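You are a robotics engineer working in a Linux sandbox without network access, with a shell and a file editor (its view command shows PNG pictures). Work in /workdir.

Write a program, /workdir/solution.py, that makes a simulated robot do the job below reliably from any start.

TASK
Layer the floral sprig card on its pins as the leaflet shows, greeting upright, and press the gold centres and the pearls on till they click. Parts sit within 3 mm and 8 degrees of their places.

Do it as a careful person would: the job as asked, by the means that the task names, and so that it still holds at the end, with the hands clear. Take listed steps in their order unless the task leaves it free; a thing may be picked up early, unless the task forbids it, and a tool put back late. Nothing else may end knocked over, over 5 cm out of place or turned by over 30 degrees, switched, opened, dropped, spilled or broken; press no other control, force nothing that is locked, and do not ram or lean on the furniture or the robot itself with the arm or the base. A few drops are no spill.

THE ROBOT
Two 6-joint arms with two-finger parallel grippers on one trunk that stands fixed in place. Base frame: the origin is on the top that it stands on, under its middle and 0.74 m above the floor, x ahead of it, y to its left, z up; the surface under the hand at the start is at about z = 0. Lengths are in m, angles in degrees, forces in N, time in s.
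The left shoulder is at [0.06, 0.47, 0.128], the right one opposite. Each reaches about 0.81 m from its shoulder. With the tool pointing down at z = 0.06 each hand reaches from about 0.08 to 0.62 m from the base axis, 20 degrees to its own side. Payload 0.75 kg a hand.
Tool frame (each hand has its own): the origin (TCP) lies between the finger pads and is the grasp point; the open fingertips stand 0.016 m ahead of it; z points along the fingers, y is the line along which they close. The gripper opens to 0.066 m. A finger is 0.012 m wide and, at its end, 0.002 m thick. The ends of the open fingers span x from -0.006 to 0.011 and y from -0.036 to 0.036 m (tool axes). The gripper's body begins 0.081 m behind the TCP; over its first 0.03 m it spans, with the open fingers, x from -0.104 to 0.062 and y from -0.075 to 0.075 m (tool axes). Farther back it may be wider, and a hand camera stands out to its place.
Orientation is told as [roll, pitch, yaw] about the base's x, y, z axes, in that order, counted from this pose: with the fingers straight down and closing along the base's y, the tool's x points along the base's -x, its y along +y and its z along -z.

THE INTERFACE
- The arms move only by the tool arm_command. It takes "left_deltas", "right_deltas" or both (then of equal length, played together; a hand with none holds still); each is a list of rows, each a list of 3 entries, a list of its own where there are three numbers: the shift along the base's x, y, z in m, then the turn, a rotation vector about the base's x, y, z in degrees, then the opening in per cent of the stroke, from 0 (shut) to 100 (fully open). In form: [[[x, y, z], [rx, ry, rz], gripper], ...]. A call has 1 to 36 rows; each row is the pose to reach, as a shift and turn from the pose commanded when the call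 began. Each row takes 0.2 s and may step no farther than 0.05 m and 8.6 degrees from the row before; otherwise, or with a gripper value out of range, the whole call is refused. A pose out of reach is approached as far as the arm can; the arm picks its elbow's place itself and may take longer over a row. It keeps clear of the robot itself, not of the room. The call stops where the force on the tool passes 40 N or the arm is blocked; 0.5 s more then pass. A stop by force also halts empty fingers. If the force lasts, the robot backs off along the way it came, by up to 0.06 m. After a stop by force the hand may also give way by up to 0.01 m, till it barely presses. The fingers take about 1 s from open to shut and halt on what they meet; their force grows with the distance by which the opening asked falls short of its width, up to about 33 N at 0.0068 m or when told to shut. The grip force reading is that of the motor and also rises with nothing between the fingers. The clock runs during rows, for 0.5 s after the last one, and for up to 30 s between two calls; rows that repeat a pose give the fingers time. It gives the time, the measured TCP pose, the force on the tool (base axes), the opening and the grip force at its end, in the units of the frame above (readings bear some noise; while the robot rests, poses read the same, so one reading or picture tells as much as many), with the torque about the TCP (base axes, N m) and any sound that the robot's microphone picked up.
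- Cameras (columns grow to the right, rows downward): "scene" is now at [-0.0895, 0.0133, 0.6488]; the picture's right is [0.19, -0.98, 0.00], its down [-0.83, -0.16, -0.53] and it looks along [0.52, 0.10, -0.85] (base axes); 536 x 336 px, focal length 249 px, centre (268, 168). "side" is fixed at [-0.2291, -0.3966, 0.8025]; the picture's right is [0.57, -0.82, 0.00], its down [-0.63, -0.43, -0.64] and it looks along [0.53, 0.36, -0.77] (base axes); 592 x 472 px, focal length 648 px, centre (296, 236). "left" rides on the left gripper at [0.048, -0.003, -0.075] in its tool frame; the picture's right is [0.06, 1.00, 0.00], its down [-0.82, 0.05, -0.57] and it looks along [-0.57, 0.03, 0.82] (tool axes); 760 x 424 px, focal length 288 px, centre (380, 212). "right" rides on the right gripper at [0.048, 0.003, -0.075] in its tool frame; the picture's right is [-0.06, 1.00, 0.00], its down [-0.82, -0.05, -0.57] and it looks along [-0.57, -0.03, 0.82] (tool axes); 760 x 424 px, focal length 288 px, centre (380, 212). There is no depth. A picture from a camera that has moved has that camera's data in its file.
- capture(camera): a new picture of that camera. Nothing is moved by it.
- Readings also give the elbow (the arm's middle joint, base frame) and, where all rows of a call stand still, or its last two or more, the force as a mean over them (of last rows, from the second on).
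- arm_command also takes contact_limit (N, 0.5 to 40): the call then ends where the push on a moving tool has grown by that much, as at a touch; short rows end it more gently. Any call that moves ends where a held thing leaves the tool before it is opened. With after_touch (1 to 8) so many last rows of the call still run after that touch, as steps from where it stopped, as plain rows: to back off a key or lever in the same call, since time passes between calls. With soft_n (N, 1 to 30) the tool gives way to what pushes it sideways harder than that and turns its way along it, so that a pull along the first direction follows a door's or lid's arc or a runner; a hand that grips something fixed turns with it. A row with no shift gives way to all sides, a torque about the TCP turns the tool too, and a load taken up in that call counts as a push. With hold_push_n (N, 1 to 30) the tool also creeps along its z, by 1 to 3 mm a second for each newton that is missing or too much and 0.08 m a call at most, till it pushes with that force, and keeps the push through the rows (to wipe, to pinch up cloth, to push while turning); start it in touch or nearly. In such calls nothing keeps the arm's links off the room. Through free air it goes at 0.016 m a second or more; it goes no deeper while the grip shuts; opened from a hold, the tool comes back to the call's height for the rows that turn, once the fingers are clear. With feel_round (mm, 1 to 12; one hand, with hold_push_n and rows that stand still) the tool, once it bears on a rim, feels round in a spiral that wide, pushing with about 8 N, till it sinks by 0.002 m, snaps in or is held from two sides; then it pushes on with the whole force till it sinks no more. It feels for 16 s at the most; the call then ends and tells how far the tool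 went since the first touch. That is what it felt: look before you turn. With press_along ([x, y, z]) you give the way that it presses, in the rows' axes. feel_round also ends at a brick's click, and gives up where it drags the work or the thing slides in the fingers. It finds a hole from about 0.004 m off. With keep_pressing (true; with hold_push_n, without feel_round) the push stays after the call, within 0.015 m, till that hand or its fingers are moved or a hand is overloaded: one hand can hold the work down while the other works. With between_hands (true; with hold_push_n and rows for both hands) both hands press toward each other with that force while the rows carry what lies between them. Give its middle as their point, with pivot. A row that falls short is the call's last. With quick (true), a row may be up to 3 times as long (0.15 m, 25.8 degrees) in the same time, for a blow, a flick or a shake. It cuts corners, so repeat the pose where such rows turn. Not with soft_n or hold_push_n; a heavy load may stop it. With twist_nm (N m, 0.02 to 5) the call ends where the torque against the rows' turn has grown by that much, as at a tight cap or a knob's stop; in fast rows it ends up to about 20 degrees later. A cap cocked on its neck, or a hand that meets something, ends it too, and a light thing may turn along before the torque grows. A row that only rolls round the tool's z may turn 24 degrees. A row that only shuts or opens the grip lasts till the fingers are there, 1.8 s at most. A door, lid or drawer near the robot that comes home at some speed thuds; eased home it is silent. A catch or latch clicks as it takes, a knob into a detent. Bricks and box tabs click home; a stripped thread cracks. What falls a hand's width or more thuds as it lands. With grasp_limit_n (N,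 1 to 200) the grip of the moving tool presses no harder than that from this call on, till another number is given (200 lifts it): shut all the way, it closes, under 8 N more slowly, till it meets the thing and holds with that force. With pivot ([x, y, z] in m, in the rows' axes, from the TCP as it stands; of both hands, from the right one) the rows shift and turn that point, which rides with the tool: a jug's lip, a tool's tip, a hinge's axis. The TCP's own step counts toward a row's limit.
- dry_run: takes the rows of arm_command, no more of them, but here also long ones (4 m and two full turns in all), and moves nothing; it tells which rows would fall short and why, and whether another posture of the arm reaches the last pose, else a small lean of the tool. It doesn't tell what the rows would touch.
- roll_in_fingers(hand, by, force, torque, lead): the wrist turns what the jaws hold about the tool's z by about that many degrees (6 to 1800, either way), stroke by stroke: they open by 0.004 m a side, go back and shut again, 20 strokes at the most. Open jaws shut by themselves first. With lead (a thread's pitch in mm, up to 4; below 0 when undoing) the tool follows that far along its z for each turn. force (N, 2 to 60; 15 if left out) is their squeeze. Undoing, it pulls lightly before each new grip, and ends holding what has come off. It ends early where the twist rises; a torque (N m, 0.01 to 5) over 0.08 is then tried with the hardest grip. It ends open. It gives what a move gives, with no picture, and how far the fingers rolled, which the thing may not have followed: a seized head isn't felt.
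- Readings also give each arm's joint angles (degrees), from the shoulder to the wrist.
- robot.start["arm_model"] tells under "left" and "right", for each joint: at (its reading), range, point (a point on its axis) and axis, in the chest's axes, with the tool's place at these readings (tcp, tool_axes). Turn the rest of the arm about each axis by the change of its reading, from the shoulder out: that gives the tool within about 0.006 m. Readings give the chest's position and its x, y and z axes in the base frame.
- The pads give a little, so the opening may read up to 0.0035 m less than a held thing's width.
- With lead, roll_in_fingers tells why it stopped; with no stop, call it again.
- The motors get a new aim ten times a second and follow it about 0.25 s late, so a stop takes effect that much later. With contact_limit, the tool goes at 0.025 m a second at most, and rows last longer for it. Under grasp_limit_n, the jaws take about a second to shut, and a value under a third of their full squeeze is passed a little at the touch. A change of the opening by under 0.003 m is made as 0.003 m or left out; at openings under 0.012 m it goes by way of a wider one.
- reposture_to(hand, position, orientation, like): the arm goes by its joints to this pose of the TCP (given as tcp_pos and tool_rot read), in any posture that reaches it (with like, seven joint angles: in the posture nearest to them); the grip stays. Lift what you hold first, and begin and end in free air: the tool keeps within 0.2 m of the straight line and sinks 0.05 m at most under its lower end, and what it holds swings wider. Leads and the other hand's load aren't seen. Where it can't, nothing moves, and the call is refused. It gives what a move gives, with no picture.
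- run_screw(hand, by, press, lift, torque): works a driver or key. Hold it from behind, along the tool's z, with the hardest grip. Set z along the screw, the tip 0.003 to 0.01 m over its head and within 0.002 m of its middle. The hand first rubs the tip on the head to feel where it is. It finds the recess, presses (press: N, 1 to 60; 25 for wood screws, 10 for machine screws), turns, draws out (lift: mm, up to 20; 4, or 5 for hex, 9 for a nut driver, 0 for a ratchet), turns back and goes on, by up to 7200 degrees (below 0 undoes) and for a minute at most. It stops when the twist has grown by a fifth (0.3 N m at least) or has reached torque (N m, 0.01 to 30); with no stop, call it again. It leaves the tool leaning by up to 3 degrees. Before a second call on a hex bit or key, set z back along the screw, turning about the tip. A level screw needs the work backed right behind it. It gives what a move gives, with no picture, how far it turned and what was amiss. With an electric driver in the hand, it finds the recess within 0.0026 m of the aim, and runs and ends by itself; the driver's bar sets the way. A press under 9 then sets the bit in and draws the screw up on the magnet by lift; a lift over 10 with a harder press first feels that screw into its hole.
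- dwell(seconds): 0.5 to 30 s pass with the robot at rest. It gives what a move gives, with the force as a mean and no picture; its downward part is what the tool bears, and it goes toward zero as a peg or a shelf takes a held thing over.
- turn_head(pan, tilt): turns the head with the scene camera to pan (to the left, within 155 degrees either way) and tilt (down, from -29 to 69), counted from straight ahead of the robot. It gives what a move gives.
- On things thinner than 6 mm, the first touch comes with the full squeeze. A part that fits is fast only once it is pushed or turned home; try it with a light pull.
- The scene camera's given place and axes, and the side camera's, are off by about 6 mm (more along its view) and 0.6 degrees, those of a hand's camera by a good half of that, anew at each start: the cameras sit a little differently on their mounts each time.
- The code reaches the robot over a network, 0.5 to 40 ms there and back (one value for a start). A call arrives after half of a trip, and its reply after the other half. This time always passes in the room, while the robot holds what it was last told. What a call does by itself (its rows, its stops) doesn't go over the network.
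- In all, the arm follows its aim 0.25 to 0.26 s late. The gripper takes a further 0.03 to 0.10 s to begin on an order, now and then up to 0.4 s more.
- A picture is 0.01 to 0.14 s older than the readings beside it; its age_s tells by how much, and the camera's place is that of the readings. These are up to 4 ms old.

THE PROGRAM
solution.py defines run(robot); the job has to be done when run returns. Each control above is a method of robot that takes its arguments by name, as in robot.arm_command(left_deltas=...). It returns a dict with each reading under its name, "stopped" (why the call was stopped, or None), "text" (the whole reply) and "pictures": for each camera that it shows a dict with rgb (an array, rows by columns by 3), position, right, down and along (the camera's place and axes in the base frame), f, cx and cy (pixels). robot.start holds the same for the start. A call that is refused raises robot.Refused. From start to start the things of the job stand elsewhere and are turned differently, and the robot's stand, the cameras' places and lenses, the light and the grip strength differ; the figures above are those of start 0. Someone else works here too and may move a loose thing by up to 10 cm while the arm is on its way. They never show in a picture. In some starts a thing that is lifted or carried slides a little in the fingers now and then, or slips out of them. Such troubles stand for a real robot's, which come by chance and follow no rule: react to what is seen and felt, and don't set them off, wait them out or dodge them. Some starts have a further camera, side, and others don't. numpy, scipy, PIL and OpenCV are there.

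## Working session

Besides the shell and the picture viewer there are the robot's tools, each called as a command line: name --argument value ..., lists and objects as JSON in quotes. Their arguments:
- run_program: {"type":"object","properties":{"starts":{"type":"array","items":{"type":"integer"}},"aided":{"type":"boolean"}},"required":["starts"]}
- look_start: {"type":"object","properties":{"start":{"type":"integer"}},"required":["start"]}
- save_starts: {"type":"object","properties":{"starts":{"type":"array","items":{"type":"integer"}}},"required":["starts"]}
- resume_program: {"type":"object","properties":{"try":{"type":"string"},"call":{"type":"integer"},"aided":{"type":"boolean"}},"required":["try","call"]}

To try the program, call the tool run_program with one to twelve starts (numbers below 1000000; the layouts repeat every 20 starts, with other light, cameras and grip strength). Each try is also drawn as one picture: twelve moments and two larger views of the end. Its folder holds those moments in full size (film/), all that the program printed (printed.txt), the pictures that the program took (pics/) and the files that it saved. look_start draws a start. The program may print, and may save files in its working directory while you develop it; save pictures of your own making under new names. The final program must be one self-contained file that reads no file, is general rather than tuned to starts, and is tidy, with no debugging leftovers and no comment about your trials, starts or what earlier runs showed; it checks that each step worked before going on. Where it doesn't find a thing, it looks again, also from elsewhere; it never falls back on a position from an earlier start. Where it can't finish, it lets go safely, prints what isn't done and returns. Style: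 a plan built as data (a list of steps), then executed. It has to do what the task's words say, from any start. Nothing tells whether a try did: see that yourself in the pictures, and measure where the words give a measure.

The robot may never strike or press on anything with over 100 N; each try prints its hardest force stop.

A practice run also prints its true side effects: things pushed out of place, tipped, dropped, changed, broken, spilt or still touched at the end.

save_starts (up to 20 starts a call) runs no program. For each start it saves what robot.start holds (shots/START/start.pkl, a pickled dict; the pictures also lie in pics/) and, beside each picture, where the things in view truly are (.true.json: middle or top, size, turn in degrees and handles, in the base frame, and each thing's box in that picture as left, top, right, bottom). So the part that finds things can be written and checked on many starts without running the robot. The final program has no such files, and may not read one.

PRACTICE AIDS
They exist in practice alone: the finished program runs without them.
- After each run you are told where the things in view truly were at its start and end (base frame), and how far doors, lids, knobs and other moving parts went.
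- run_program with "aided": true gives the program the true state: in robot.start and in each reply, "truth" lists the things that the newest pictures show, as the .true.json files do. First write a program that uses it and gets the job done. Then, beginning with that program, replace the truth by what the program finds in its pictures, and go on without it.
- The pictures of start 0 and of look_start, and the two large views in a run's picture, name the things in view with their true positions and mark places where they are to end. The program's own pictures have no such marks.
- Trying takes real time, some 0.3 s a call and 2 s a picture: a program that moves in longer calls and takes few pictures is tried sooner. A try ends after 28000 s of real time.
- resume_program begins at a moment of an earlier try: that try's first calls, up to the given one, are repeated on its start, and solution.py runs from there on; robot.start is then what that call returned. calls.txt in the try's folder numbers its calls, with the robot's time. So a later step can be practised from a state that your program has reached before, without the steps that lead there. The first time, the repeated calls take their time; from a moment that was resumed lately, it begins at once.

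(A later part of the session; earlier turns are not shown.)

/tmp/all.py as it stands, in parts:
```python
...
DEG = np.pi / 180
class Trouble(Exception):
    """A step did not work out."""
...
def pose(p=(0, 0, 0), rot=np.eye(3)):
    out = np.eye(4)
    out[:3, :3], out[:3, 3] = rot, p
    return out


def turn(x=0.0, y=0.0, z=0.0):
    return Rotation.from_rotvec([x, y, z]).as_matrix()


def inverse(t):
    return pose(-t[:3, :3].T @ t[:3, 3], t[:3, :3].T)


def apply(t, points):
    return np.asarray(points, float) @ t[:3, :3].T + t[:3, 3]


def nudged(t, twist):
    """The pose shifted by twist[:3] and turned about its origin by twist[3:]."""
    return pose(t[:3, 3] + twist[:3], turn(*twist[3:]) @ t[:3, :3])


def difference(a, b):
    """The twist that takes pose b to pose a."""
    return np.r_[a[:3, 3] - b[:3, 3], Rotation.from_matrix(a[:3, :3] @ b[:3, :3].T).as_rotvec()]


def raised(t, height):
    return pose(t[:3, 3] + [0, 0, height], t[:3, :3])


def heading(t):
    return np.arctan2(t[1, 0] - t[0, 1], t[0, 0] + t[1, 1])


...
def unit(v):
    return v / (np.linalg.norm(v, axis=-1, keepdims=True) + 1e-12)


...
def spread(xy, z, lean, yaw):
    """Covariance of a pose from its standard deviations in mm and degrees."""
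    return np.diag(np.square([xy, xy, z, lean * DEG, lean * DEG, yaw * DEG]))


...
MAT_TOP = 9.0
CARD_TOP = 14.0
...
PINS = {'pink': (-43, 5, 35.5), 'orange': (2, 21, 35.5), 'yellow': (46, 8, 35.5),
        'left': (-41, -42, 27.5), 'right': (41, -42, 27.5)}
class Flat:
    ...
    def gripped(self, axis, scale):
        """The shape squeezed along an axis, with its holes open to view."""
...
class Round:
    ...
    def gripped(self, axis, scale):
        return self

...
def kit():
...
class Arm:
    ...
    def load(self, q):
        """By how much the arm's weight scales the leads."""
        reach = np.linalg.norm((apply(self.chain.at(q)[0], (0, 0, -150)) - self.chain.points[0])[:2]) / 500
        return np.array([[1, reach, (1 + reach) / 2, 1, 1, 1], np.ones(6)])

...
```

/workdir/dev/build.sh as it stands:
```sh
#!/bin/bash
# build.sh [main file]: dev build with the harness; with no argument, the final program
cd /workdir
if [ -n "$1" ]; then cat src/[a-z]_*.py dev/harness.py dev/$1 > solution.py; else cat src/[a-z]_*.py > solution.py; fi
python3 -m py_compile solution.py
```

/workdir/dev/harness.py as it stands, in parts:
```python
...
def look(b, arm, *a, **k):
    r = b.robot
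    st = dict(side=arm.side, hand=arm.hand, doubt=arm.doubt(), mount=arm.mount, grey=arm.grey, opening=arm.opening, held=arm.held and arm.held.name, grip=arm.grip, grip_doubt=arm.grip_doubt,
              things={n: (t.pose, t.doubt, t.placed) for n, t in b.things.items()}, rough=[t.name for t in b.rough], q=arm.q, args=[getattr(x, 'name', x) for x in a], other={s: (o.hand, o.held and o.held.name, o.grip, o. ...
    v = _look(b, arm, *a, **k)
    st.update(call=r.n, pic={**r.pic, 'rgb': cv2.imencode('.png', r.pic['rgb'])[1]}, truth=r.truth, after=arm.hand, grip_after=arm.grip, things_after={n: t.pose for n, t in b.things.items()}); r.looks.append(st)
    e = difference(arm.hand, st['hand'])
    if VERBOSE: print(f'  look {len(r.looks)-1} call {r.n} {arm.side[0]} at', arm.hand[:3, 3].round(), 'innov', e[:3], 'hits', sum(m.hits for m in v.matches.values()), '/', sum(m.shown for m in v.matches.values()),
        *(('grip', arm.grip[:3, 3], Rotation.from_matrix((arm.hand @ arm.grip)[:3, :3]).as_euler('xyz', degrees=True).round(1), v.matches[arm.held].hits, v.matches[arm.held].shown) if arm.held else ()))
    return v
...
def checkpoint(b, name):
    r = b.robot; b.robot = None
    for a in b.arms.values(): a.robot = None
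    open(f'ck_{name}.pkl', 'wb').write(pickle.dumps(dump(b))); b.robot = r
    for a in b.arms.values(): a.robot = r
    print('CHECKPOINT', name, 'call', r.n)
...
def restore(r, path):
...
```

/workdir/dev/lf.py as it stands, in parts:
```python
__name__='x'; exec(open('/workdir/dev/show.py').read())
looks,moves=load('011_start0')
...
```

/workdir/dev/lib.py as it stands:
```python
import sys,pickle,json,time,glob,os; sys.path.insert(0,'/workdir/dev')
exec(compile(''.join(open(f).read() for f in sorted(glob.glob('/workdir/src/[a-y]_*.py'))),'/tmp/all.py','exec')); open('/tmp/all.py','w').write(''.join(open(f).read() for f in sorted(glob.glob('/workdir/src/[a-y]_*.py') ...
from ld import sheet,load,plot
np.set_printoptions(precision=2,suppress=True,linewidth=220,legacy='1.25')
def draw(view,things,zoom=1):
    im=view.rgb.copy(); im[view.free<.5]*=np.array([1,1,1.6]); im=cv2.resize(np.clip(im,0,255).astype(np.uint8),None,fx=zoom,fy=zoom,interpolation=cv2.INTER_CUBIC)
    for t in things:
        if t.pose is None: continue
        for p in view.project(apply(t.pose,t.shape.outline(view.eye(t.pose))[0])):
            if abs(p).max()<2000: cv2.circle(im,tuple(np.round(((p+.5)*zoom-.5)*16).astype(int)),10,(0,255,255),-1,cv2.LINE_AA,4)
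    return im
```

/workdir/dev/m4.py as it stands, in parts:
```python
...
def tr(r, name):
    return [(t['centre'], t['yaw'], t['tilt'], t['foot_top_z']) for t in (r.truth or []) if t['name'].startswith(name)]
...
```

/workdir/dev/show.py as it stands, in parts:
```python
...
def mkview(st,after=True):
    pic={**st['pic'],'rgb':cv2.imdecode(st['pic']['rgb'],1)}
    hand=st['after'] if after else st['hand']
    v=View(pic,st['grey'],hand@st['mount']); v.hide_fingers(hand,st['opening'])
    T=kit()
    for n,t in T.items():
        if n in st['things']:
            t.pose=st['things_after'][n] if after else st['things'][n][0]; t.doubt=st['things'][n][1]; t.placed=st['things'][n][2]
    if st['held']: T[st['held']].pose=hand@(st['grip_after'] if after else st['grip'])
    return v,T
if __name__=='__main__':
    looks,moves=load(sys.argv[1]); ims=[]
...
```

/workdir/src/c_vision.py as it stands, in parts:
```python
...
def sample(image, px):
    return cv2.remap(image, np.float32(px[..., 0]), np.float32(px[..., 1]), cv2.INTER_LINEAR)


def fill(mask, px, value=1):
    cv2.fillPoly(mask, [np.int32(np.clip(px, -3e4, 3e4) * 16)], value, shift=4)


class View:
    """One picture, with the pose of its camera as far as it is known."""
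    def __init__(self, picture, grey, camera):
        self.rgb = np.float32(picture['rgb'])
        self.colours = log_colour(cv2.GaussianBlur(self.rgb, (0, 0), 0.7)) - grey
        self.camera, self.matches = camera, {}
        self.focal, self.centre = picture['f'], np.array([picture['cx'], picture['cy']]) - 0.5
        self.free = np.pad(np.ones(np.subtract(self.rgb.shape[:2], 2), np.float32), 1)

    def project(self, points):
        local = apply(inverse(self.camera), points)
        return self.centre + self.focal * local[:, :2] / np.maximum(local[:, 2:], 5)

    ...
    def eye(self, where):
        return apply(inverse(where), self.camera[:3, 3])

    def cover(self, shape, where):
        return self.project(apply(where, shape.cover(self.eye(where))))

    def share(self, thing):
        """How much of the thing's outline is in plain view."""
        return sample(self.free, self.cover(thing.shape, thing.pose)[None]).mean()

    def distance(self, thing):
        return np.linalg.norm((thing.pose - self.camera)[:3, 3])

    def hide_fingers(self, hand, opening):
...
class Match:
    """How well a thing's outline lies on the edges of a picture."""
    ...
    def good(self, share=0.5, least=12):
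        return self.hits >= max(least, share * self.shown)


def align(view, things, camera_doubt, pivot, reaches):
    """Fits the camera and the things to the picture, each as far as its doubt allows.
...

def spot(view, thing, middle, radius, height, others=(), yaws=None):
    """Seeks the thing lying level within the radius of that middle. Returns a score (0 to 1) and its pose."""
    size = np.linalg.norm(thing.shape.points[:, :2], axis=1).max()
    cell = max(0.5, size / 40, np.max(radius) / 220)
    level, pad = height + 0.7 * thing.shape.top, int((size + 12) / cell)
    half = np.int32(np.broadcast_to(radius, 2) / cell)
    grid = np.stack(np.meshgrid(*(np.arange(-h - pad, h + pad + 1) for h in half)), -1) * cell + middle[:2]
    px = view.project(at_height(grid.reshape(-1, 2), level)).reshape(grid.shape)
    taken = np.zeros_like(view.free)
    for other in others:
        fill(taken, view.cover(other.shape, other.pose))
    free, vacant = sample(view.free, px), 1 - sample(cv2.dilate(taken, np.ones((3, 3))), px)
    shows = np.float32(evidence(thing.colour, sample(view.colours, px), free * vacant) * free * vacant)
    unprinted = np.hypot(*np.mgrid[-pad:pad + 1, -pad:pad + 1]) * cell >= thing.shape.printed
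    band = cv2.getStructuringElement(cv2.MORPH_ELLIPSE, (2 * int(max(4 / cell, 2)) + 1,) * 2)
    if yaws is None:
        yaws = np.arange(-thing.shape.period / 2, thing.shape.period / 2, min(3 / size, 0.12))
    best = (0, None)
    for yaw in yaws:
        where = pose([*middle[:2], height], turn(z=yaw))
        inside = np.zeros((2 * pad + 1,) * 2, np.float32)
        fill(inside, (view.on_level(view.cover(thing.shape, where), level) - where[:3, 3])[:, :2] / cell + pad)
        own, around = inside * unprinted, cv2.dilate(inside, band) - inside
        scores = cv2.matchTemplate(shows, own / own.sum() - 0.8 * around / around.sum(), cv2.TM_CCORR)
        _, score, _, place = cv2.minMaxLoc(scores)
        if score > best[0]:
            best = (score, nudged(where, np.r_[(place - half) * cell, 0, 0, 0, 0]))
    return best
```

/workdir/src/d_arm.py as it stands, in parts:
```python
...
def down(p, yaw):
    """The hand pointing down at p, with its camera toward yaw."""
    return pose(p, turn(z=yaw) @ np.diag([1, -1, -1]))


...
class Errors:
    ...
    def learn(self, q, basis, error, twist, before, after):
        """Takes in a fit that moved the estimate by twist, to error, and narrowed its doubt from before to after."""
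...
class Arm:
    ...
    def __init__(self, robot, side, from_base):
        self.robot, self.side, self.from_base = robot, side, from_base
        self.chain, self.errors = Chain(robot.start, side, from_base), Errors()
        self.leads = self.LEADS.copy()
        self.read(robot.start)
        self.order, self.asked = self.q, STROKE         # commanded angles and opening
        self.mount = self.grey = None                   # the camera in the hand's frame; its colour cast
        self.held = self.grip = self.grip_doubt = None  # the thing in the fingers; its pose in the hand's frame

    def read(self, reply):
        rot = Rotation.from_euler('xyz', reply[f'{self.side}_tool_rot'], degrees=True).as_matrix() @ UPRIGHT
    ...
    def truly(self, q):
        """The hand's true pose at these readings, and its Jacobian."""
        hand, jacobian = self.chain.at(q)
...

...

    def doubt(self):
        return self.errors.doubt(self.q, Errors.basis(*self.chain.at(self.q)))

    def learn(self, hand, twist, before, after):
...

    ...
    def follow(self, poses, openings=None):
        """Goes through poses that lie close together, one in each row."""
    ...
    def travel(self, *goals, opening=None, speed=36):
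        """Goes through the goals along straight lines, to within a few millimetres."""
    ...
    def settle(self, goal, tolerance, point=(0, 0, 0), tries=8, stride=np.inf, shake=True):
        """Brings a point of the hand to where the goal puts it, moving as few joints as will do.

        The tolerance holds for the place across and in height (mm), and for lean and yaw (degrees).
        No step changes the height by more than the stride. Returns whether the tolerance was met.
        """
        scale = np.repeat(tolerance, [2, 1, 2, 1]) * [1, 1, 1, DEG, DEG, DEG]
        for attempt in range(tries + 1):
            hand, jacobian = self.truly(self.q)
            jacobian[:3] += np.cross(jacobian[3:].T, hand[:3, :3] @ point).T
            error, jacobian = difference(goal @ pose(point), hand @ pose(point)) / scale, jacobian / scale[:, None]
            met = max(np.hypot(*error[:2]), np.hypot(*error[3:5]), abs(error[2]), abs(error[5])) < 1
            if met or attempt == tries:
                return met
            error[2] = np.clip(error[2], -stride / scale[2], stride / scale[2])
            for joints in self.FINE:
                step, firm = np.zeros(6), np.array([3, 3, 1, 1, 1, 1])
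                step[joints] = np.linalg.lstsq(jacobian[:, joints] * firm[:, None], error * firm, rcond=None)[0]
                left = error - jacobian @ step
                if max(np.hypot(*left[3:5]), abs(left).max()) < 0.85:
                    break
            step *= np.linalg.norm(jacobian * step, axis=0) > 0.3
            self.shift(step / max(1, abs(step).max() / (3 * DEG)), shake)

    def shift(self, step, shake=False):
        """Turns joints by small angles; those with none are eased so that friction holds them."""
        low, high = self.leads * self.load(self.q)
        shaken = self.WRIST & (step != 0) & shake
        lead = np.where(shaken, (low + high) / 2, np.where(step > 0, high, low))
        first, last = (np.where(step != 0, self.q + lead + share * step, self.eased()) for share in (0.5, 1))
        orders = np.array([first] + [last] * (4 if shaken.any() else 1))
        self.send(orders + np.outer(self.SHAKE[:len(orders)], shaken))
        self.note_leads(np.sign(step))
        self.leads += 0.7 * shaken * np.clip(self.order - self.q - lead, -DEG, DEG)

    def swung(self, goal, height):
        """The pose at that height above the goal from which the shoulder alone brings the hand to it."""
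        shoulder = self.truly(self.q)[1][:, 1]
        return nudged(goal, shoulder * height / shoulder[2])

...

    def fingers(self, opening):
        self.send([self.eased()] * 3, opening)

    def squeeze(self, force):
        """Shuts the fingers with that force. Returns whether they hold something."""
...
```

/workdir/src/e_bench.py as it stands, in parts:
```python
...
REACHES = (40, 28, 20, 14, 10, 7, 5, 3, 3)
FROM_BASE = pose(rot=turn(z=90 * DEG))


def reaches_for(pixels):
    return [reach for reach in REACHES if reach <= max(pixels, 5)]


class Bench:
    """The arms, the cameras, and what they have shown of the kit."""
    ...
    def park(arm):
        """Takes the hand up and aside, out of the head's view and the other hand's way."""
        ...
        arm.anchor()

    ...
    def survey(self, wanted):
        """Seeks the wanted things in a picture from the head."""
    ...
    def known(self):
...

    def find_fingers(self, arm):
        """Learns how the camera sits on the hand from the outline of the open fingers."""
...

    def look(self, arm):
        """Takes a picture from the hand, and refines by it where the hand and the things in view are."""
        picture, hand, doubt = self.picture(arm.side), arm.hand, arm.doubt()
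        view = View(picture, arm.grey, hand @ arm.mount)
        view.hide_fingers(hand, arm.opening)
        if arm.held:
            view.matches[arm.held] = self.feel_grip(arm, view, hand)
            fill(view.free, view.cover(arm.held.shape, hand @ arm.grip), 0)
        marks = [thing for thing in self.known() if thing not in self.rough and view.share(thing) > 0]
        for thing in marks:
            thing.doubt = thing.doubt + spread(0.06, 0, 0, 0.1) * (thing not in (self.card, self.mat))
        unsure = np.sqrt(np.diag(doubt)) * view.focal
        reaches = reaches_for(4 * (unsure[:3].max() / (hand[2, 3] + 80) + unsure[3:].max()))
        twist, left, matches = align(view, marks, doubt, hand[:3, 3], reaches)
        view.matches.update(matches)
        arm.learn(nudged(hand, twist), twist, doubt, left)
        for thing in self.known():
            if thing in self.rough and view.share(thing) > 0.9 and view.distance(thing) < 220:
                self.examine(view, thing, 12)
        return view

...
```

View /workdir/v/s.png

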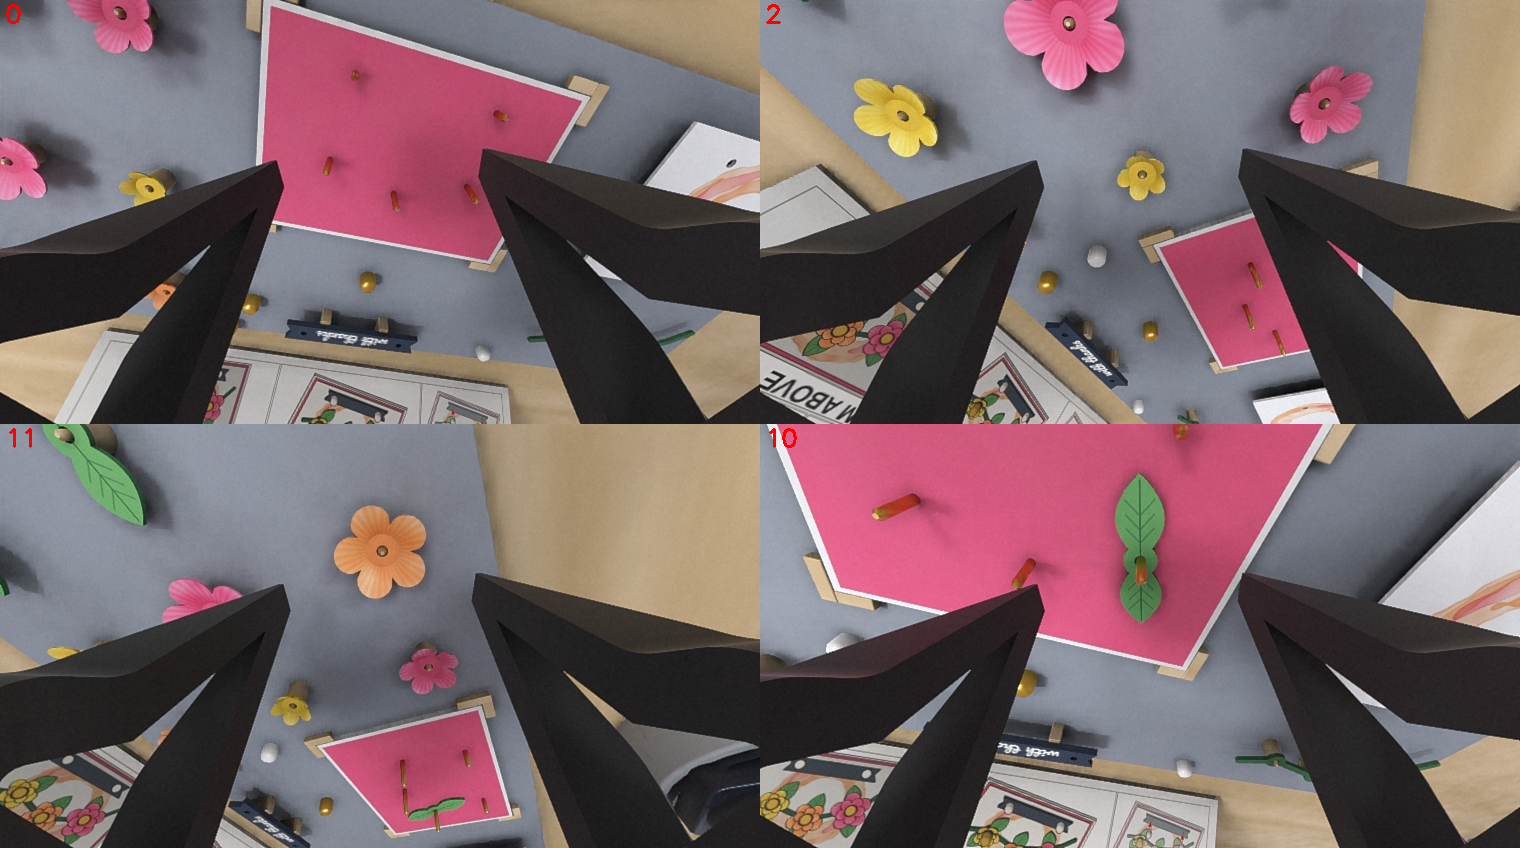

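```bash
cd /workdir; python3 - <<'E'
import re
p='src/d_arm.py'; s=open(p).read()
s=s.replace("""        self.held = self.grip = self.grip_doubt = None  # the thing in the fingers; its pose in the hand's frame
""","""        self.held = self.grip = self.grip_doubt = None  # the thing in the fingers; its pose in the hand's frame
        self.squash = 1.0                               # the share of its width that the fingers leave it
""")
s=s.replace("""    def doubt(self):
        return self.errors.doubt(""","""    def carried(self):
        \"\"\"The held thing as it now is in the fingers.\"\"\"
        hand = self.hand
        to_card = np.kron(np.eye(2), hand[:3, :3])
        shape = self.held.shape.gripped(unit(self.grip[1, :3] * [1, 1, 0]), self.squash)
        return replace(self.held, shape=shape, pose=hand @ self.grip, doubt=to_card @ self.grip_doubt @ to_card.T)

    def note_grip(self, thing):
        \"\"\"Takes the held thing to be where this copy of it is.\"\"\"
        hand = self.hand
        to_card = np.kron(np.eye(2), hand[:3, :3])
        self.grip, self.grip_doubt = inverse(hand) @ thing.pose, to_card.T @ thing.doubt @ to_card

    def doubt(self):
        return self.errors.doubt(""")
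s=s.replace("step *= np.linalg.norm(jacobian * step, axis=0) > 0.3","step *= np.linalg.norm(jacobian * step, axis=0) > 0.4")
s=s.replace("self.leads += 0.7 * shaken","self.leads += 0.4 * shaken")
open(p,'w').write(s)

p='src/e_bench.py'; s=open(p).read()
s=s[:s.index("    def look(self, arm):")]+'''    def look(self, arm, beside=None):
        """Takes a picture from the hand, and refines by it where the hand and the things in view are.

        With another arm beside it, that includes what this other arm holds.
        """
        picture, hand, doubt = self.picture(arm.side), arm.hand, arm.doubt()
        view = View(picture, arm.grey, hand @ arm.mount)
        view.hide_fingers(hand, arm.opening)
        if arm.held:
            self.see_grip(arm, view, spread(0.15, 0.1, 0.7, 0.7), spread(2.5, 2.5, 8, 8))
        if beside:
            fill(view.free, view.cover(beside.held.shape, beside.hand @ beside.grip), 0)
        marks = [thing for thing in self.known() if thing not in self.rough and view.share(thing) > 0]
        for thing in marks:
            thing.doubt = thing.doubt + spread(0.06, 0, 0, 0.1) * (thing not in (self.card, self.mat))
        unsure = np.sqrt(np.diag(doubt)) * view.focal
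        reaches = reaches_for(4 * (unsure[:3].max() / (hand[2, 3] + 80) + unsure[3:].max()))
        twist, left, matches = align(view, marks, doubt, hand[:3, 3], reaches)
        view.matches.update(matches)
        arm.learn(nudged(hand, twist), twist, doubt, left)
        if beside:
            view.uncover()
            view.hide_fingers(arm.hand, arm.opening)
            self.see_grip(beside, view, spread(1, 1, 1, 0.7), spread(8, 8, 3, 4))
        for thing in self.known():
            if thing in self.rough and view.share(thing) > 0.9 and view.distance(thing) < 220:
                self.examine(view, thing, 12)
        return view

    def examine(self, view, thing, radius):
        """Seeks the thing near its last place in a picture from a hand. Returns whether it is there."""
        others = [other for other in self.known()[2:] if other is not thing and other not in self.rough]
        half = min(thing.shape.period / 2, 0.7 if radius < 30 else np.pi)
        score, where = spot(view, thing, thing.pose[:3, 3], radius, thing.rest, others, heading(thing.pose), half)
        if score < 0.15:
            return False
        trial = replace(thing, pose=where, doubt=spread(1.5, 0, 0, 5 * (thing.shape.period > 1)))
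        view.matches[thing] = align(view, [trial], spread(0, 0, 0, 0), np.zeros(3), reaches_for(7))[2][trial]
        if not view.matches[thing].good():
            return False
        thing.pose, thing.doubt = trial.pose, trial.doubt + spread(0.3, 0, 0, 0.3)
        self.rough.discard(thing)
        return True

    @staticmethod
    def see_grip(arm, view, creep, slip):
        """Refines the pose of the held thing, which has crept a little in the fingers or has slipped."""
        best = None
        for doubt, reach in ((creep, 5), (slip, 20)):
            trial = arm.carried()
            trial.doubt += doubt
            match = align(view, [trial], spread(0, 0, 0, 0), np.zeros(3), reaches_for(reach))[2][trial]
            if best is None or match.hits > 1.15 * view.matches[arm.held].hits + 3:
                best, view.matches[arm.held] = trial, match
        arm.note_grip(best)
        fill(view.free, view.cover(best.shape, best.pose), 0)
'''
open(p,'w').write(s)

p='src/c_vision.py'; s=open(p).read()
s=s.replace("""        self.free = np.pad(np.ones(np.subtract(self.rgb.shape[:2], 2), np.float32), 1)
""","""        self.uncover()

    def uncover(self):
        self.free = np.pad(np.ones(np.subtract(self.rgb.shape[:2], 2), np.float32), 1)
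""")
s=s.replace("def spot(view, thing, middle, radius, height, others=(), yaws=None):","def spot(view, thing, middle, radius, height, others=(), yaw=0, play=np.pi):")
s=s.replace("""    if yaws is None:
        yaws = np.arange(-thing.shape.period / 2, thing.shape.period / 2, min(3 / size, 0.12))
    best = (0, None)
    for yaw in yaws:
        where = pose([*middle[:2], height], turn(z=yaw))""","""    play, best = min(play, thing.shape.period / 2), (0, None)
    for turned in np.arange(-play, play, min(3 / size, 0.12)):
        where = pose([*middle[:2], height], turn(z=yaw + turned))""")
open(p,'w').write(s)
p='src/e_bench.py'; s=open(p).read()
s=s.replace("""        half = min(thing.shape.period / 2, 0.7 if radius < 30 else np.pi)
        score, where = spot(view, thing, thing.pose[:3, 3], radius, thing.rest, others, heading(thing.pose), half)
""","""        score, where = spot(view, thing, thing.pose[:3, 3], radius, thing.rest, others, heading(thing.pose), radius / 16)
""")
open(p,'w').write(s)
E
cat > src/f_panel.py <<'E'


# ---------------------------------------------------------------- the panel

HALF_PANEL = 82.3


def under_edge(frame, edge, slope, opening):
    """The right hand, sloping down to the left, with an edge (x, z in the frame) on its lower finger."""
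    slope = slope * DEG
    x, z = edge - 13 * np.array([np.cos(slope), np.sin(slope)]) + opening / 2 * np.array([-np.sin(slope), np.cos(slope)])
    return frame @ pose((x, 0, z), turn(y=np.pi / 2 - slope)) @ down((0, 0, 0), -90 * DEG)


def on_table(where):
    return pose((*where[:2, 3], 0), turn(z=heading(where)))


def take_panel(bench, panel):
    """Lifts the panel's right edge with one finger until the fingers can shut on its faces."""
    arm, helper = bench.arms['right'], bench.arms['left']
    helper.travel(down(panel.pose[:3, 3] + [30, -10, 90], -90 * DEG))
    if not bench.examine(bench.look(helper), panel, 25):
        raise Trouble('the panel is not where it was')
    bench.park(helper)

    def hand(out, up, slope, opening):
        return under_edge(on_table(panel.pose), np.array([HALF_PANEL + out, panel.pose[2, 3] + up]), slope, opening)

    arm.travel(hand(60, 60, 50, 40), opening=40)
    bench.look(arm)
    arm.travel(hand(20, 25, 50, 40), speed=25)
    bench.look(arm)
    arm.travel(hand(17, 7, 50, 40))
    if not bench.look(arm).matches.get(panel, Match()).good(0.3):
        raise Trouble('the panel is not where it was')
    arm.settle(hand(15, 1.5, 50, 40), (2.5, 1, 2, 3), stride=4, shake=False)
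    arm.follow([hand(out, 1.5, 50, 40) for out in np.linspace(13, 0, 6)])
    heights = np.linspace(3, 56, 24)
    slopes, openings = np.interp(heights, (3, 56), (50, 24)), np.interp(heights, (3, 56), (40, 16))
    arm.follow([hand(-14 * (h / 57) ** 2, h, s, w) for h, s, w in zip(heights, slopes, openings)], openings)
    bench.look(arm)
    openings = np.linspace(14, 2, 7)
    arm.follow([hand(-13.5, 56, 24, w) for w in openings], openings)
    arm.squeeze(20)
    if not 0.3 < arm.opening < 4:
        raise Trouble('the panel is not in the fingers')
    flat = inverse(under_edge(np.eye(4), np.array([HALF_PANEL, 0]), 0, 2))
    arm.held, arm.grip, arm.grip_doubt, arm.squash = panel, flat, spread(3, 3, 2, 2), 1.0
    arm.travel(raised(arm.hand, 45), speed=15)


def thread_panel(bench, panel):
    """Sets the sloping panel on its first pin, while the left hand's camera watches."""
    arm, helper = bench.arms['right'], bench.arms['left']
    *pin, top = PINS['pink']

    def goal(height):
        return pose((*pin, height), turn(y=-20.5 * DEG)) @ pose(-panel.shape.holes[0]) @ inverse(arm.grip)

    def hole():
        return apply(arm.grip, panel.shape.holes[0])

    arm.travel(goal(top + 38), goal(top + 20), speed=15)
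    helper.travel(down((-40, 10, 130), -90 * DEG))
    for height, tolerance in ((10, (1.5, 2, 1.5, 0.8)), (3, (0.7, 1, 1.5, 0.6)), (3, (0.6, 1, 1.5, 0.6))):
        if not bench.look(helper, arm).matches[panel].good():
            raise Trouble('the panel is not in the fingers')
        arm.settle(arm.swung(goal(top - 1), height + 1, hole()), tolerance, hole())
    bench.look(helper, arm)
    arm.swing(top - 4 - apply(arm.hand, hole())[2], hole())
    bench.look(helper, arm)
    print('hole', apply(arm.hand, hole()) - PINS['pink'])
    arm.settle(goal(29), (1.5, 1, 2, 1), hole(), stride=3, tries=4, shake=False)
    bench.look(helper, arm)
    print('hole', apply(arm.hand, hole()) - PINS['pink'])


def lower_panel(bench, panel):
    """Lets the panel's right edge down on the lower finger, and draws the finger out."""
    arm = bench.arms['right']
    arm.held = None
    angles = np.linspace(20.5, 5, 26)
    edges = [(PINS['pink'][0] - 39.3 * np.cos(a) + 2 * HALF_PANEL * np.cos(a), CARD_TOP + 2 * HALF_PANEL * np.sin(a)) for a in angles * DEG]
    slopes, openings = np.interp(angles, (5, 20.5), (50, 20.5)), np.interp(angles, (5, 19, 20.5), (40, 14, 8))
    arm.follow([under_edge(np.eye(4), np.array(e), s, w) for e, s, w in zip(edges, slopes, openings)], openings)
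    bench.look(bench.arms['left'])
    arm.follow([under_edge(np.eye(4), np.add(edges[-1], (out, 0)), 50, 40) for out in np.linspace(2, 20, 10)])
    arm.travel(raised(arm.hand, 50), speed=15)
    panel.pose, panel.doubt = pose((0, 0, CARD_TOP + 0.3)), spread(1, 1, 1, 1)
E
python3 - <<'E'
p='/workdir/src/d_arm.py'; s=open(p).read()
a=s.index("    def swung(self"); b=s.index("    def fingers(self")
s=s[:a]+'''    def rise(self, point):
        """The hand's twist that comes of raising a point of it by 1 mm with the shoulder alone."""
        hand, jacobian = self.truly(self.q)
        gain = (jacobian[:3, 1] + np.cross(jacobian[3:, 1], hand[:3, :3] @ point))[2]
        return jacobian[:, 1] / gain, 1 / gain

    def swung(self, goal, height, point):
        """The pose at that height above the goal from which the shoulder alone brings the hand to it."""
        return nudged(goal, self.rise(point)[0] * height)

    def swing(self, height, point):
        """Changes the height by the shoulder alone, which keeps the hand on a sure arc."""
        self.shift(np.eye(6)[1] * height * self.rise(point)[1])

'''+s[b:]
open(p,'w').write(s)
p='/workdir/dev/harness.py'; s=open(p).read()
s=s.replace("held=arm.held and arm.held.name, grip=arm.grip,","held=arm.held and arm.held.name, squash=arm.squash, grip=arm.grip,").replace("args=[getattr(x, 'name', x) for x in a], ","")
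s=s.replace("    e = difference(arm.hand, st['hand'])\n","    e = difference(arm.hand, st['hand']); st['other_after'] = {s: (o.hand, o.held and o.held.name, o.grip, o.opening) for s, o in b.arms.items()}; h = a[0] if a else arm\n")
s=s.replace("*(('grip', arm.grip[:3, 3], Rotation.from_matrix((arm.hand @ arm.grip)[:3, :3]).as_euler('xyz', degrees=True).round(1), v.matches[arm.held].hits, v.matches[arm.held].shown) if arm.held else ()))",
"*(('grip', h.grip[:3, 3], 'is', (h.hand @ h.grip)[:3, 3], Rotation.from_matrix((h.hand @ h.grip)[:3, :3]).as_euler('xyz', degrees=True).round(1), v.matches[h.held].hits, v.matches[h.held].shown) if h.held and h.held in v.matches else ()))")
s+='''def tr(b, name):
    r = b.robot; out = []
    for t in r.truth or []:
        if name in t['name']: out.append((apply(TRUE_BASE(r), 1e3 * np.array(t['centre'])).round(1), round(t['yaw'] + 90, 1), t['tilt'], t['foot_top_z']))
    return out
def TRUE_BASE(r): return r.base
'''
open(p,'w').write(s)
p='/workdir/dev/show.py'; s=open(p).read()
s=s.replace("    return v,T\n","""    if st['held']: t=T[st['held']]; t.shape=t.shape.gripped(unit(st['grip_after'][1,:3]*[1,1,0]),st.get('squash',1))
    for side,(h,held,grip,w) in st.get('other_after',{}).items():
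        if side!=st['side'] and held: T[held].pose=h@grip
    return v,T
""")
open(p,'w').write(s)
E
cat > dev/p1.py <<'E'
def main(r):
    b = Bench(r); b.survey(list(b.things.values())[2:]); r.base = b.from_base
    for arm in b.arms.values(): print(b.find_fingers(arm), arm.mount[:3, 3])
    a, l = b.arms['right'], b.arms['left']
    for p, yaw in (((20, -10, 90), -70), ((60, 0, 60), 0), ((170, 40, 70), -20)):
        a.travel(down(p, yaw * DEG)); b.look(a)
    b.park(a)
    for p, yaw in (((-20, -10, 90), -110), ((-60, 0, 60), 180)):
        l.travel(down(p, yaw * DEG)); b.look(l)
    checkpoint(b, 'cal')
    panel = b.things['panel']
    take_panel(b, panel); checkpoint(b, 'took')
    thread_panel(b, panel); checkpoint(b, 'thr')
    lower_panel(b, panel)
    v = b.look(l); print(panel.pose, v.matches[panel]); checkpoint(b, 'panel')
E
dev/build.sh p1.py
```

```text
(no output)
```

run_program --starts '[0]' --aided true

```text
start 0: the program ran to its end; ended at 38 s after 25 calls; force stops 0; side effects: none; picture: runs/015_start0/film.png
truly, at the start (base frame, m): inked panel middle [0.198, 0.22, 0.024], turned -90.0 degrees; sprig stem middle [0.325, 0.223, 0.023], turned -90.0 degrees; leaf pair middle [0.343, -0.305, 0.022], turned -90.0 degrees; large pink blossom middle [0.255, -0.227, 0.026], turned -90.0 degrees; small pink blossom middle [0.167, -0.156, 0.025], turned -90.0 degrees; leaf pair middle [0.255, -0.305, 0.022], turned -90.0 degrees; large orange blossom middle [0.167, -0.227, 0.026], turned -90.0 degrees; small orange blossom middle [0.343, -0.156, 0.025], turned -90.0 degrees; leaf pair middle [0.167, -0.305, 0.022], turned -90.0 degrees; large yellow blossom middle [0.343, -0.227, 0.026], turned -90.0 degrees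; small yellow blossom middle [0.255, -0.156, 0.025], turned -90.0 degrees; greeting banner middle [0.366, -0.01, 0.025], turned -90.0 degrees; gold flower centre middle [0.355, -0.097, 0.016], turned 70.0 degrees; gold flower centre middle [0.387, -0.114, 0.016], turned -179.0 degrees; gold flower centre middle [0.31, -0.01, 0.016], turned -90.0 degrees; white pearl middle [0.38, 0.124, 0.015], turned 123.0 degrees
truly, at the end (base frame, m): inked panel middle [0.198, 0.22, 0.024], turned -90.0 degrees; sprig stem middle [0.325, 0.223, 0.023], turned -90.0 degrees; leaf pair middle [0.343, -0.305, 0.022], turned -90.0 degrees; large pink blossom middle [0.255, -0.227, 0.026], turned -90.0 degrees; small pink blossom middle [0.167, -0.156, 0.025], turned -90.0 degrees; leaf pair middle [0.255, -0.305, 0.022], turned -90.0 degrees; large orange blossom middle [0.167, -0.227, 0.026], turned -90.0 degrees; small orange blossom middle [0.343, -0.156, 0.025], turned -90.0 degrees; leaf pair middle [0.167, -0.305, 0.022], turned -90.0 degrees; large yellow blossom middle [0.343, -0.227, 0.026], turned -90.0 degrees; small yellow blossom middle [0.255, -0.156, 0.025], turned -90.0 degrees; greeting banner middle [0.366, -0.01, 0.025], turned -90.0 degrees; gold flower centre middle [0.355, -0.097, 0.016], turned 70.0 degrees; gold flower centre middle [0.387, -0.114, 0.016], turned -179.0 degrees; gold flower centre middle [0.31, -0.01, 0.016], turned -90.0 degrees; white pearl middle [0.38, 0.124, 0.015], turned 123.0 degrees
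True [ 44.52  -5.89 -92.35]
True [ 43.02   3.39 -86.17]
  look 0 call 13 r at [ 26. -23.  93.] innov [  4.21 -11.48   3.2 ] hits 204 / 223
  look 1 call 15 r at [60.  1. 60.] innov [-0.3  -0.22 -0.07] hits 279 / 298
  look 2 call 17 r at [170.  43.  72.] innov [0.38 0.47 1.41] hits 414 / 436
  look 3 call 21 l at [-19. -18.  89.] innov [ 1.6  -7.17 -1.28] hits 249 / 310
  look 4 call 23 l at [-60.  -3.  59.] innov [-0.29 -2.51 -0.13] hits 414 / 491
CHECKPOINT cal call 23
  look 5 call 25 l at [-198.  -29.  114.] innov [  1.73 -10.71   0.95] hits 123 / 124
Traceback (most recent call last):
  File "solution.py", line 1112, in run
    try: main(r)
         ~~~~^^^
  File "solution.py", line 1134, in main
    take_panel(b, panel); checkpoint(b, 'took')
    ~~~~~~~~~~^^^^^^^^^^
  File "solution.py", line 982, in take_panel
    raise Trouble('the panel is not where it was')
<run_path>.Trouble: the panel is not where it was

calls 25 pics 10 real 33
```

```bash
cd /workdir; python3 dev/show.py 015_start0 3 4 5 1
```

```text
(no output)
```

View /workdir/v/s.png

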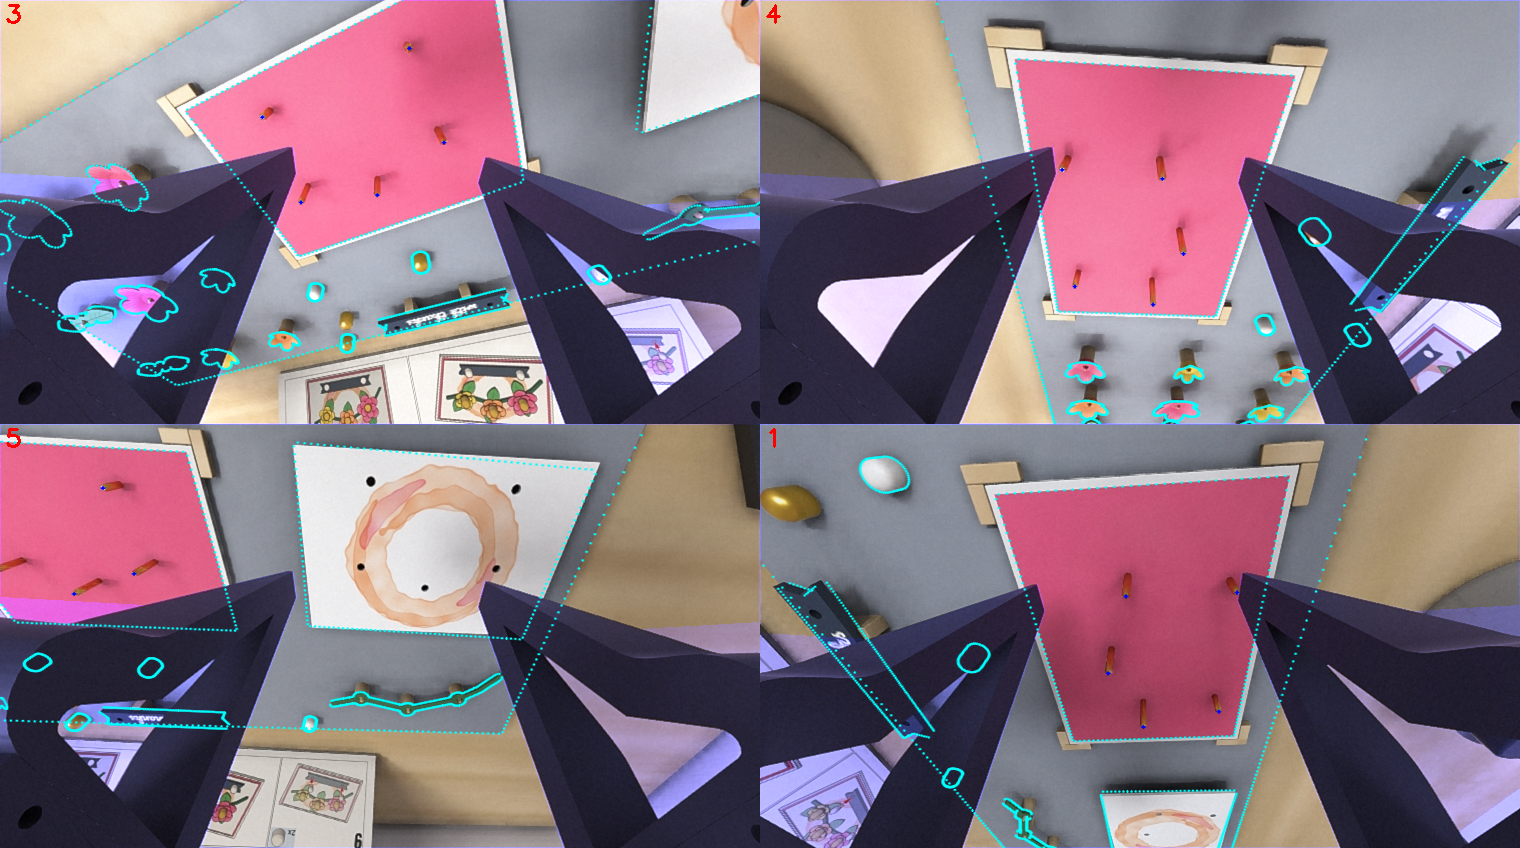

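```bash
cd /workdir; cat > dev/t3.py <<'E'
import sys; exec(open('/workdir/dev/show.py').read().split("if __name__")[0])
looks,moves=load('015_start0')
for k in (3,4,5):
    v,T=mkview(looks[k]); print(looks[k]['grey'])
    marks=[t for n,t in T.items() if t.pose is not None and n not in looks[k]['rough'] and v.share(t)>0]
    tw,left,m=align(v,marks,spread(1,1,.3,.3),looks[k]['after'][:3,3],(5,3,3)); print(tw[:3],{t.name:(x.hits,x.shown) for t,x in m.items()})
t=T['panel']; print(t.pose[:3,3]); s,w=spot(v,t,t.pose[:3,3],25,23,[],0,1.5); print(s,w[:3,3],heading(w)/DEG)
for px in ((400,150),(560,100),(260,100),(450,240),(330,50)): print(px,v.colours[px[1],px[0]])
E
python3 dev/t3.py
```

```text
[0.04 0.01 5.24]
[-0.01 -0.02 -0.03] {'card': (124, 124), 'mat': (65, 87), 'large yellow': (25, 26), 'small pink': (24, 25), 'pearl 1': (37, 74)}
[0.04 0.01 5.24]
[-0.    0.04  0.  ] {'card': (147, 147), 'mat': (68, 73), 'large yellow': (57, 65), 'small pink': (58, 65), 'small yellow': (51, 65), 'pearl 1': (35, 76)}
[0.04 0.01 5.24]
[ 0.08 -0.07 -0.04] {'card': (53, 53), 'mat': (69, 71)}
[-228.9    -8.57   23.  ]
0.01320833619683981 [-231.38  -11.05   23.  ] 0.6314752893327101
(400, 150) [-0.04 -0.01  0.24]
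(560, 100) [-0.03  0.    0.08]
(260, 100) [-0.06  0.05 -0.2 ]
(450, 240) [-0.07  0.05 -0.35]
(330, 50) [-0.04 -0.    0.24]
```

```bash
cd /workdir; python3 - <<'E'
p='/workdir/src/c_vision.py'; s=open(p).read()
s=s.replace('''    def project(self, points):''','''    def balance(self, points):
        """Makes the colour that most of these points have the grey one. Returns the change."""
        px = self.project(points)[None]
        seen = sample(self.colours, px)[sample(self.free, px) > 0.5]
        change = np.median(seen, axis=0) if len(seen) > 40 else np.zeros(3, np.float32)
        self.colours -= change
        return change

    def project(self, points):''',1)
open(p,'w').write(s)
p='/workdir/src/e_bench.py'; s=open(p).read()
s=s.replace('''        view.hide_fingers(hand, arm.opening)
        if arm.held:''','''        view.hide_fingers(hand, arm.opening)
        arm.grey = arm.grey + view.balance(BARE_MAT)
        if arm.held:''',1)
s=s.replace('''FROM_BASE = pose(rot=turn(z=90 * DEG))
''','''FROM_BASE = pose(rot=turn(z=90 * DEG))
BARE_MAT = np.array([(x, y, MAT_TOP) for x in range(-330, 331, 6) for y in range(-82, 183, 6)
                     if abs(y) > 75 or x > 100 or -135 < x < -100])
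''')
open(p,'w').write(s)
p='/workdir/dev/show.py'; s=open(p).read()
s=s.replace("    T=kit()\n","    v.balance(BARE_MAT); T=kit()\n")
open(p,'w').write(s)
E
python3 dev/t3.py
cat > dev/p2.py <<'E'
def main(r):
    b = restore(r, '/workdir/runs/015_start0/ck_cal.pkl'); r.base = b.from_base; l = b.arms['left']
    panel = b.things['panel']
    take_panel(b, panel); checkpoint(b, 'took')
    thread_panel(b, panel); checkpoint(b, 'thr')
    lower_panel(b, panel)
    v = b.look(l); print(panel.pose, v.matches[panel]); checkpoint(b, 'panel')
E
dev/build.sh p2.py
```

```text
[0.04 0.01 5.24]
[-0.07  0.02 -0.04] {'card': (124, 124), 'mat': (66, 87), 'large yellow': (25, 26), 'small pink': (24, 25), 'pearl 1': (37, 74)}
[0.04 0.01 5.24]
[-0.01  0.04 -0.01] {'card': (147, 147), 'mat': (68, 73), 'large yellow': (57, 65), 'small pink': (58, 65), 'small yellow': (51, 65), 'pearl 1': (35, 76)}
[0.04 0.01 5.24]
[ 0.1  -0.09 -0.06] {'card': (53, 53), 'mat': (70, 71)}
[-228.9    -8.57   23.  ]
0.6391599178314209 [-231.38   -8.57   23.  ] 0.6314752893327101
(400, 150) [ 0.03 -0.06  0.52]
(560, 100) [ 0.04 -0.05  0.37]
(260, 100) [0.01 0.01 0.09]
(450, 240) [-0.01  0.   -0.06]
(330, 50) [ 0.03 -0.05  0.52]
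```

resume_program --try "015_start0" --call 23 --aided true

```text
start 0: the program ran to its end; ended at 107 s after 47 calls; force stops 0; side effects: none; picture: runs/016_start0/film.png
truly, at the start (base frame, m): inked panel middle [0.198, 0.22, 0.024], turned -90.0 degrees; sprig stem middle [0.325, 0.223, 0.023], turned -90.0 degrees; leaf pair middle [0.343, -0.305, 0.022], turned -90.0 degrees; large pink blossom middle [0.255, -0.227, 0.026], turned -90.0 degrees; small pink blossom middle [0.167, -0.156, 0.025], turned -90.0 degrees; leaf pair middle [0.255, -0.305, 0.022], turned -90.0 degrees; large orange blossom middle [0.167, -0.227, 0.026], turned -90.0 degrees; small orange blossom middle [0.343, -0.156, 0.025], turned -90.0 degrees; leaf pair middle [0.167, -0.305, 0.022], turned -90.0 degrees; large yellow blossom middle [0.343, -0.227, 0.026], turned -90.0 degrees; small yellow blossom middle [0.255, -0.156, 0.025], turned -90.0 degrees; greeting banner middle [0.366, -0.01, 0.025], turned -90.0 degrees; gold flower centre middle [0.355, -0.097, 0.016], turned 70.0 degrees; gold flower centre middle [0.387, -0.114, 0.016], turned -179.0 degrees; gold flower centre middle [0.31, -0.01, 0.016], turned -90.0 degrees; white pearl middle [0.38, 0.124, 0.015], turned 123.0 degrees
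truly, at the end (base frame, m): inked panel middle [0.208, -0.009, 0.015], turned -90.0 degrees; sprig stem middle [0.325, 0.223, 0.023], turned -90.0 degrees; leaf pair middle [0.343, -0.305, 0.022], turned -90.0 degrees; large pink blossom middle [0.255, -0.227, 0.026], turned -90.0 degrees; small pink blossom middle [0.167, -0.156, 0.025], turned -90.0 degrees; leaf pair middle [0.255, -0.305, 0.022], turned -90.0 degrees; large orange blossom middle [0.167, -0.227, 0.026], turned -90.0 degrees; small orange blossom middle [0.343, -0.156, 0.025], turned -90.0 degrees; leaf pair middle [0.167, -0.305, 0.022], turned -90.0 degrees; large yellow blossom middle [0.343, -0.227, 0.026], turned -90.0 degrees; small yellow blossom middle [0.255, -0.156, 0.025], turned -90.0 degrees; greeting banner middle [0.366, -0.01, 0.025], turned -90.0 degrees; gold flower centre middle [0.355, -0.097, 0.016], turned 70.0 degrees; gold flower centre middle [0.387, -0.114, 0.016], turned -179.0 degrees; gold flower centre middle [0.31, -0.01, 0.016], turned -90.0 degrees; white pearl middle [0.38, 0.124, 0.015], turned 123.0 degrees
  look 0 call 2 l at [-198.  -29.  113.] innov [  1.73 -10.63   0.66] hits 122 / 123
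  look 1 call 6 r at [-113.  -12.   86.] innov [ 0.08 -0.86 -0.12] hits 174 / 177
  look 2 call 8 r at [-152.  -10.   49.] innov [-0.09 -0.05  0.16] hits 130 / 133
  look 3 call 10 r at [-155.  -10.   33.] innov [ 0.09 -0.22  0.04] hits 110 / 119
  settle True xy [1.8 0.7] z [-5.9 -0.9] rot [-0.1  0.   0.4] F [ 6. -1.  3.]
  look 4 call 14 r at [-182.  -18.   90.] innov [-5.7  -9.46 10.8 ] hits 50 / 145
CHECKPOINT took call 17
  look 5 call 20 l at [-40.   9. 128.] innov [-0.35  0.19  0.12] hits 163 / 235 grip [-0.91 -8.71 68.71] is [-0.48  1.15 66.91] [ -0.8 -21.6   2.9] 108 142
  settle True xy [4.5 4.3 3.4 2.9 1.3] z [-5.4 -2.6 -0.4  0.   0.5] rot [ 1.1  0.1 -0.3] F [ 2. -1. -1.]
  look 6 call 25 l at [-39.   9. 129.] innov [ 0.42 -0.02  0.43] hits 208 / 282 grip [-0.33 -7.81 69.17] is [-4.18  2.07 60.28] [ -0.1 -19.4   0.6] 122 152
  settle True xy [1.6 1.4 0.7 1.  0.3] z [-7.5 -1.4  0.2  0.8 -0.7] rot [ 1.1 -0.7 -0.4] F [-2.  0. -6.]
  look 7 call 30 l at [-39.   9. 129.] innov [ 0.14 -0.09  0.07] hits 229 / 302 grip [ 0.06 -8.24 69.23] is [-3.    0.26 53.15] [ -0.9 -19.8   0.7] 113 144
  settle True xy [0.7 1.  1.9 0.8 0.2] z [ 0.  -0.7 -0.9  0.8 -0.6] rot [ 0.6 -0.4 -0.3] F [-1.  1.  0.]
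  look 8 call 35 l at [-39.   9. 129.] innov [ 0.09 -0.14 -0.12] hits 215 / 301 grip [ 0.53 -8.25 69.2 ] is [-3.27  0.17 53.64] [ -0.3 -19.8   0.6] 112 144
  look 9 call 37 l at [-39.   9. 128.] innov [ 0.31 -0.14 -0.19] hits 225 / 309 grip [ 0.2  -7.13 68.97] is [-2.67 -0.54 48.15] [ -0.4 -19.7   0.7] 112 145
hole [-0.21 -1.05 -1.86]
  settle True xy [1.1 1.1 1.3 0.6 0.8] z [-4.6 -4.9 -1.  -2.4  0.4] rot [ 1.  -0.3 -0.3] F [ 2. -2. -3.]
  look 10 call 42 l at [-39.   9. 128.] innov [ 0.19 -0.05 -0.2 ] hits 232 / 312 grip [ 0.1  -7.6  69.19] is [-2.22 -0.15 42.99] [ -0.9 -20.2   0.6] 104 146
hole [ 0.4  -0.59 -7.42]
CHECKPOINT thr call 42
  look 11 call 44 l at [-39.   8. 128.] innov [ 0.13 -0.19 -0.35] hits 103 / 305
  look 12 call 47 l at [-38.   8. 128.] innov [ 0.06 -0.13 -0.26] hits 258 / 322
[[ 1.   -0.01  0.   -0.64]
 [ 0.01  1.   -0.   -0.5 ]
 [-0.    0.    1.   13.84]
 [ 0.    0.    0.    1.  ]] Match(shown=95, hits=95)
CHECKPOINT panel call 47
calls 47 pics 13 real 102
```

```bash
cd /workdir; python3 dev/show.py 016_start0 3 4 5 9 11 12; cat runs/016_start0/calls.txt | tail -50 | tr '\n' ';'; ls runs/016_start0/film
```

```text
21 29.5 s capture;22 33.1 s arm_command;23 33.1 s capture;24 37.8 s arm_command;25 37.8 s capture;26 41.1 s arm_command;27 41.8 s reposture_to;28 46.6 s arm_command;29 46.6 s capture;30 48.2 s arm_command;31 48.2 s capture;32 49.4 s arm_command;33 49.4 s capture;34 50.4 s arm_command;35 52.3 s arm_command;36 57.8 s arm_command;37 57.8 s capture;38 60.5 s arm_command;39 61.9 s arm_command;40 63.6 s arm_command;41 69.2 s arm_command;42 73.1 s arm_command;43 73.1 s capture;44 74.7 s arm_command;45 76.2 s arm_command;46 77.7 s arm_command;47 79.3 s arm_command;48 79.3 s capture;49 80.3 s arm_command;50 81.8 s arm_command;51 83.3 s arm_command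;52 84.8 s arm_command;53 84.8 s capture;54 86.4 s arm_command;55 88.0 s arm_command;56 89.5 s arm_command;57 91.0 s arm_command;58 91.0 s capture;59 92.0 s arm_command;60 92.0 s capture;61 93.0 s arm_command;62 93.9 s arm_command;63 94.9 s arm_command;64 95.8 s arm_command;65 95.9 s capture;66 101.9 s arm_command;67 101.9 s capture;68 104.7 s arm_command;69 106.6 s arm_command;70 106.6 s capture;00_0s.png
01_6s.png
02_21s.png
03_29s.png
04_47s.png
05_52s.png
06_64s.png
07_69s.png
08_80s.png
09_86s.png
10_102s.png
11_107s.png
```

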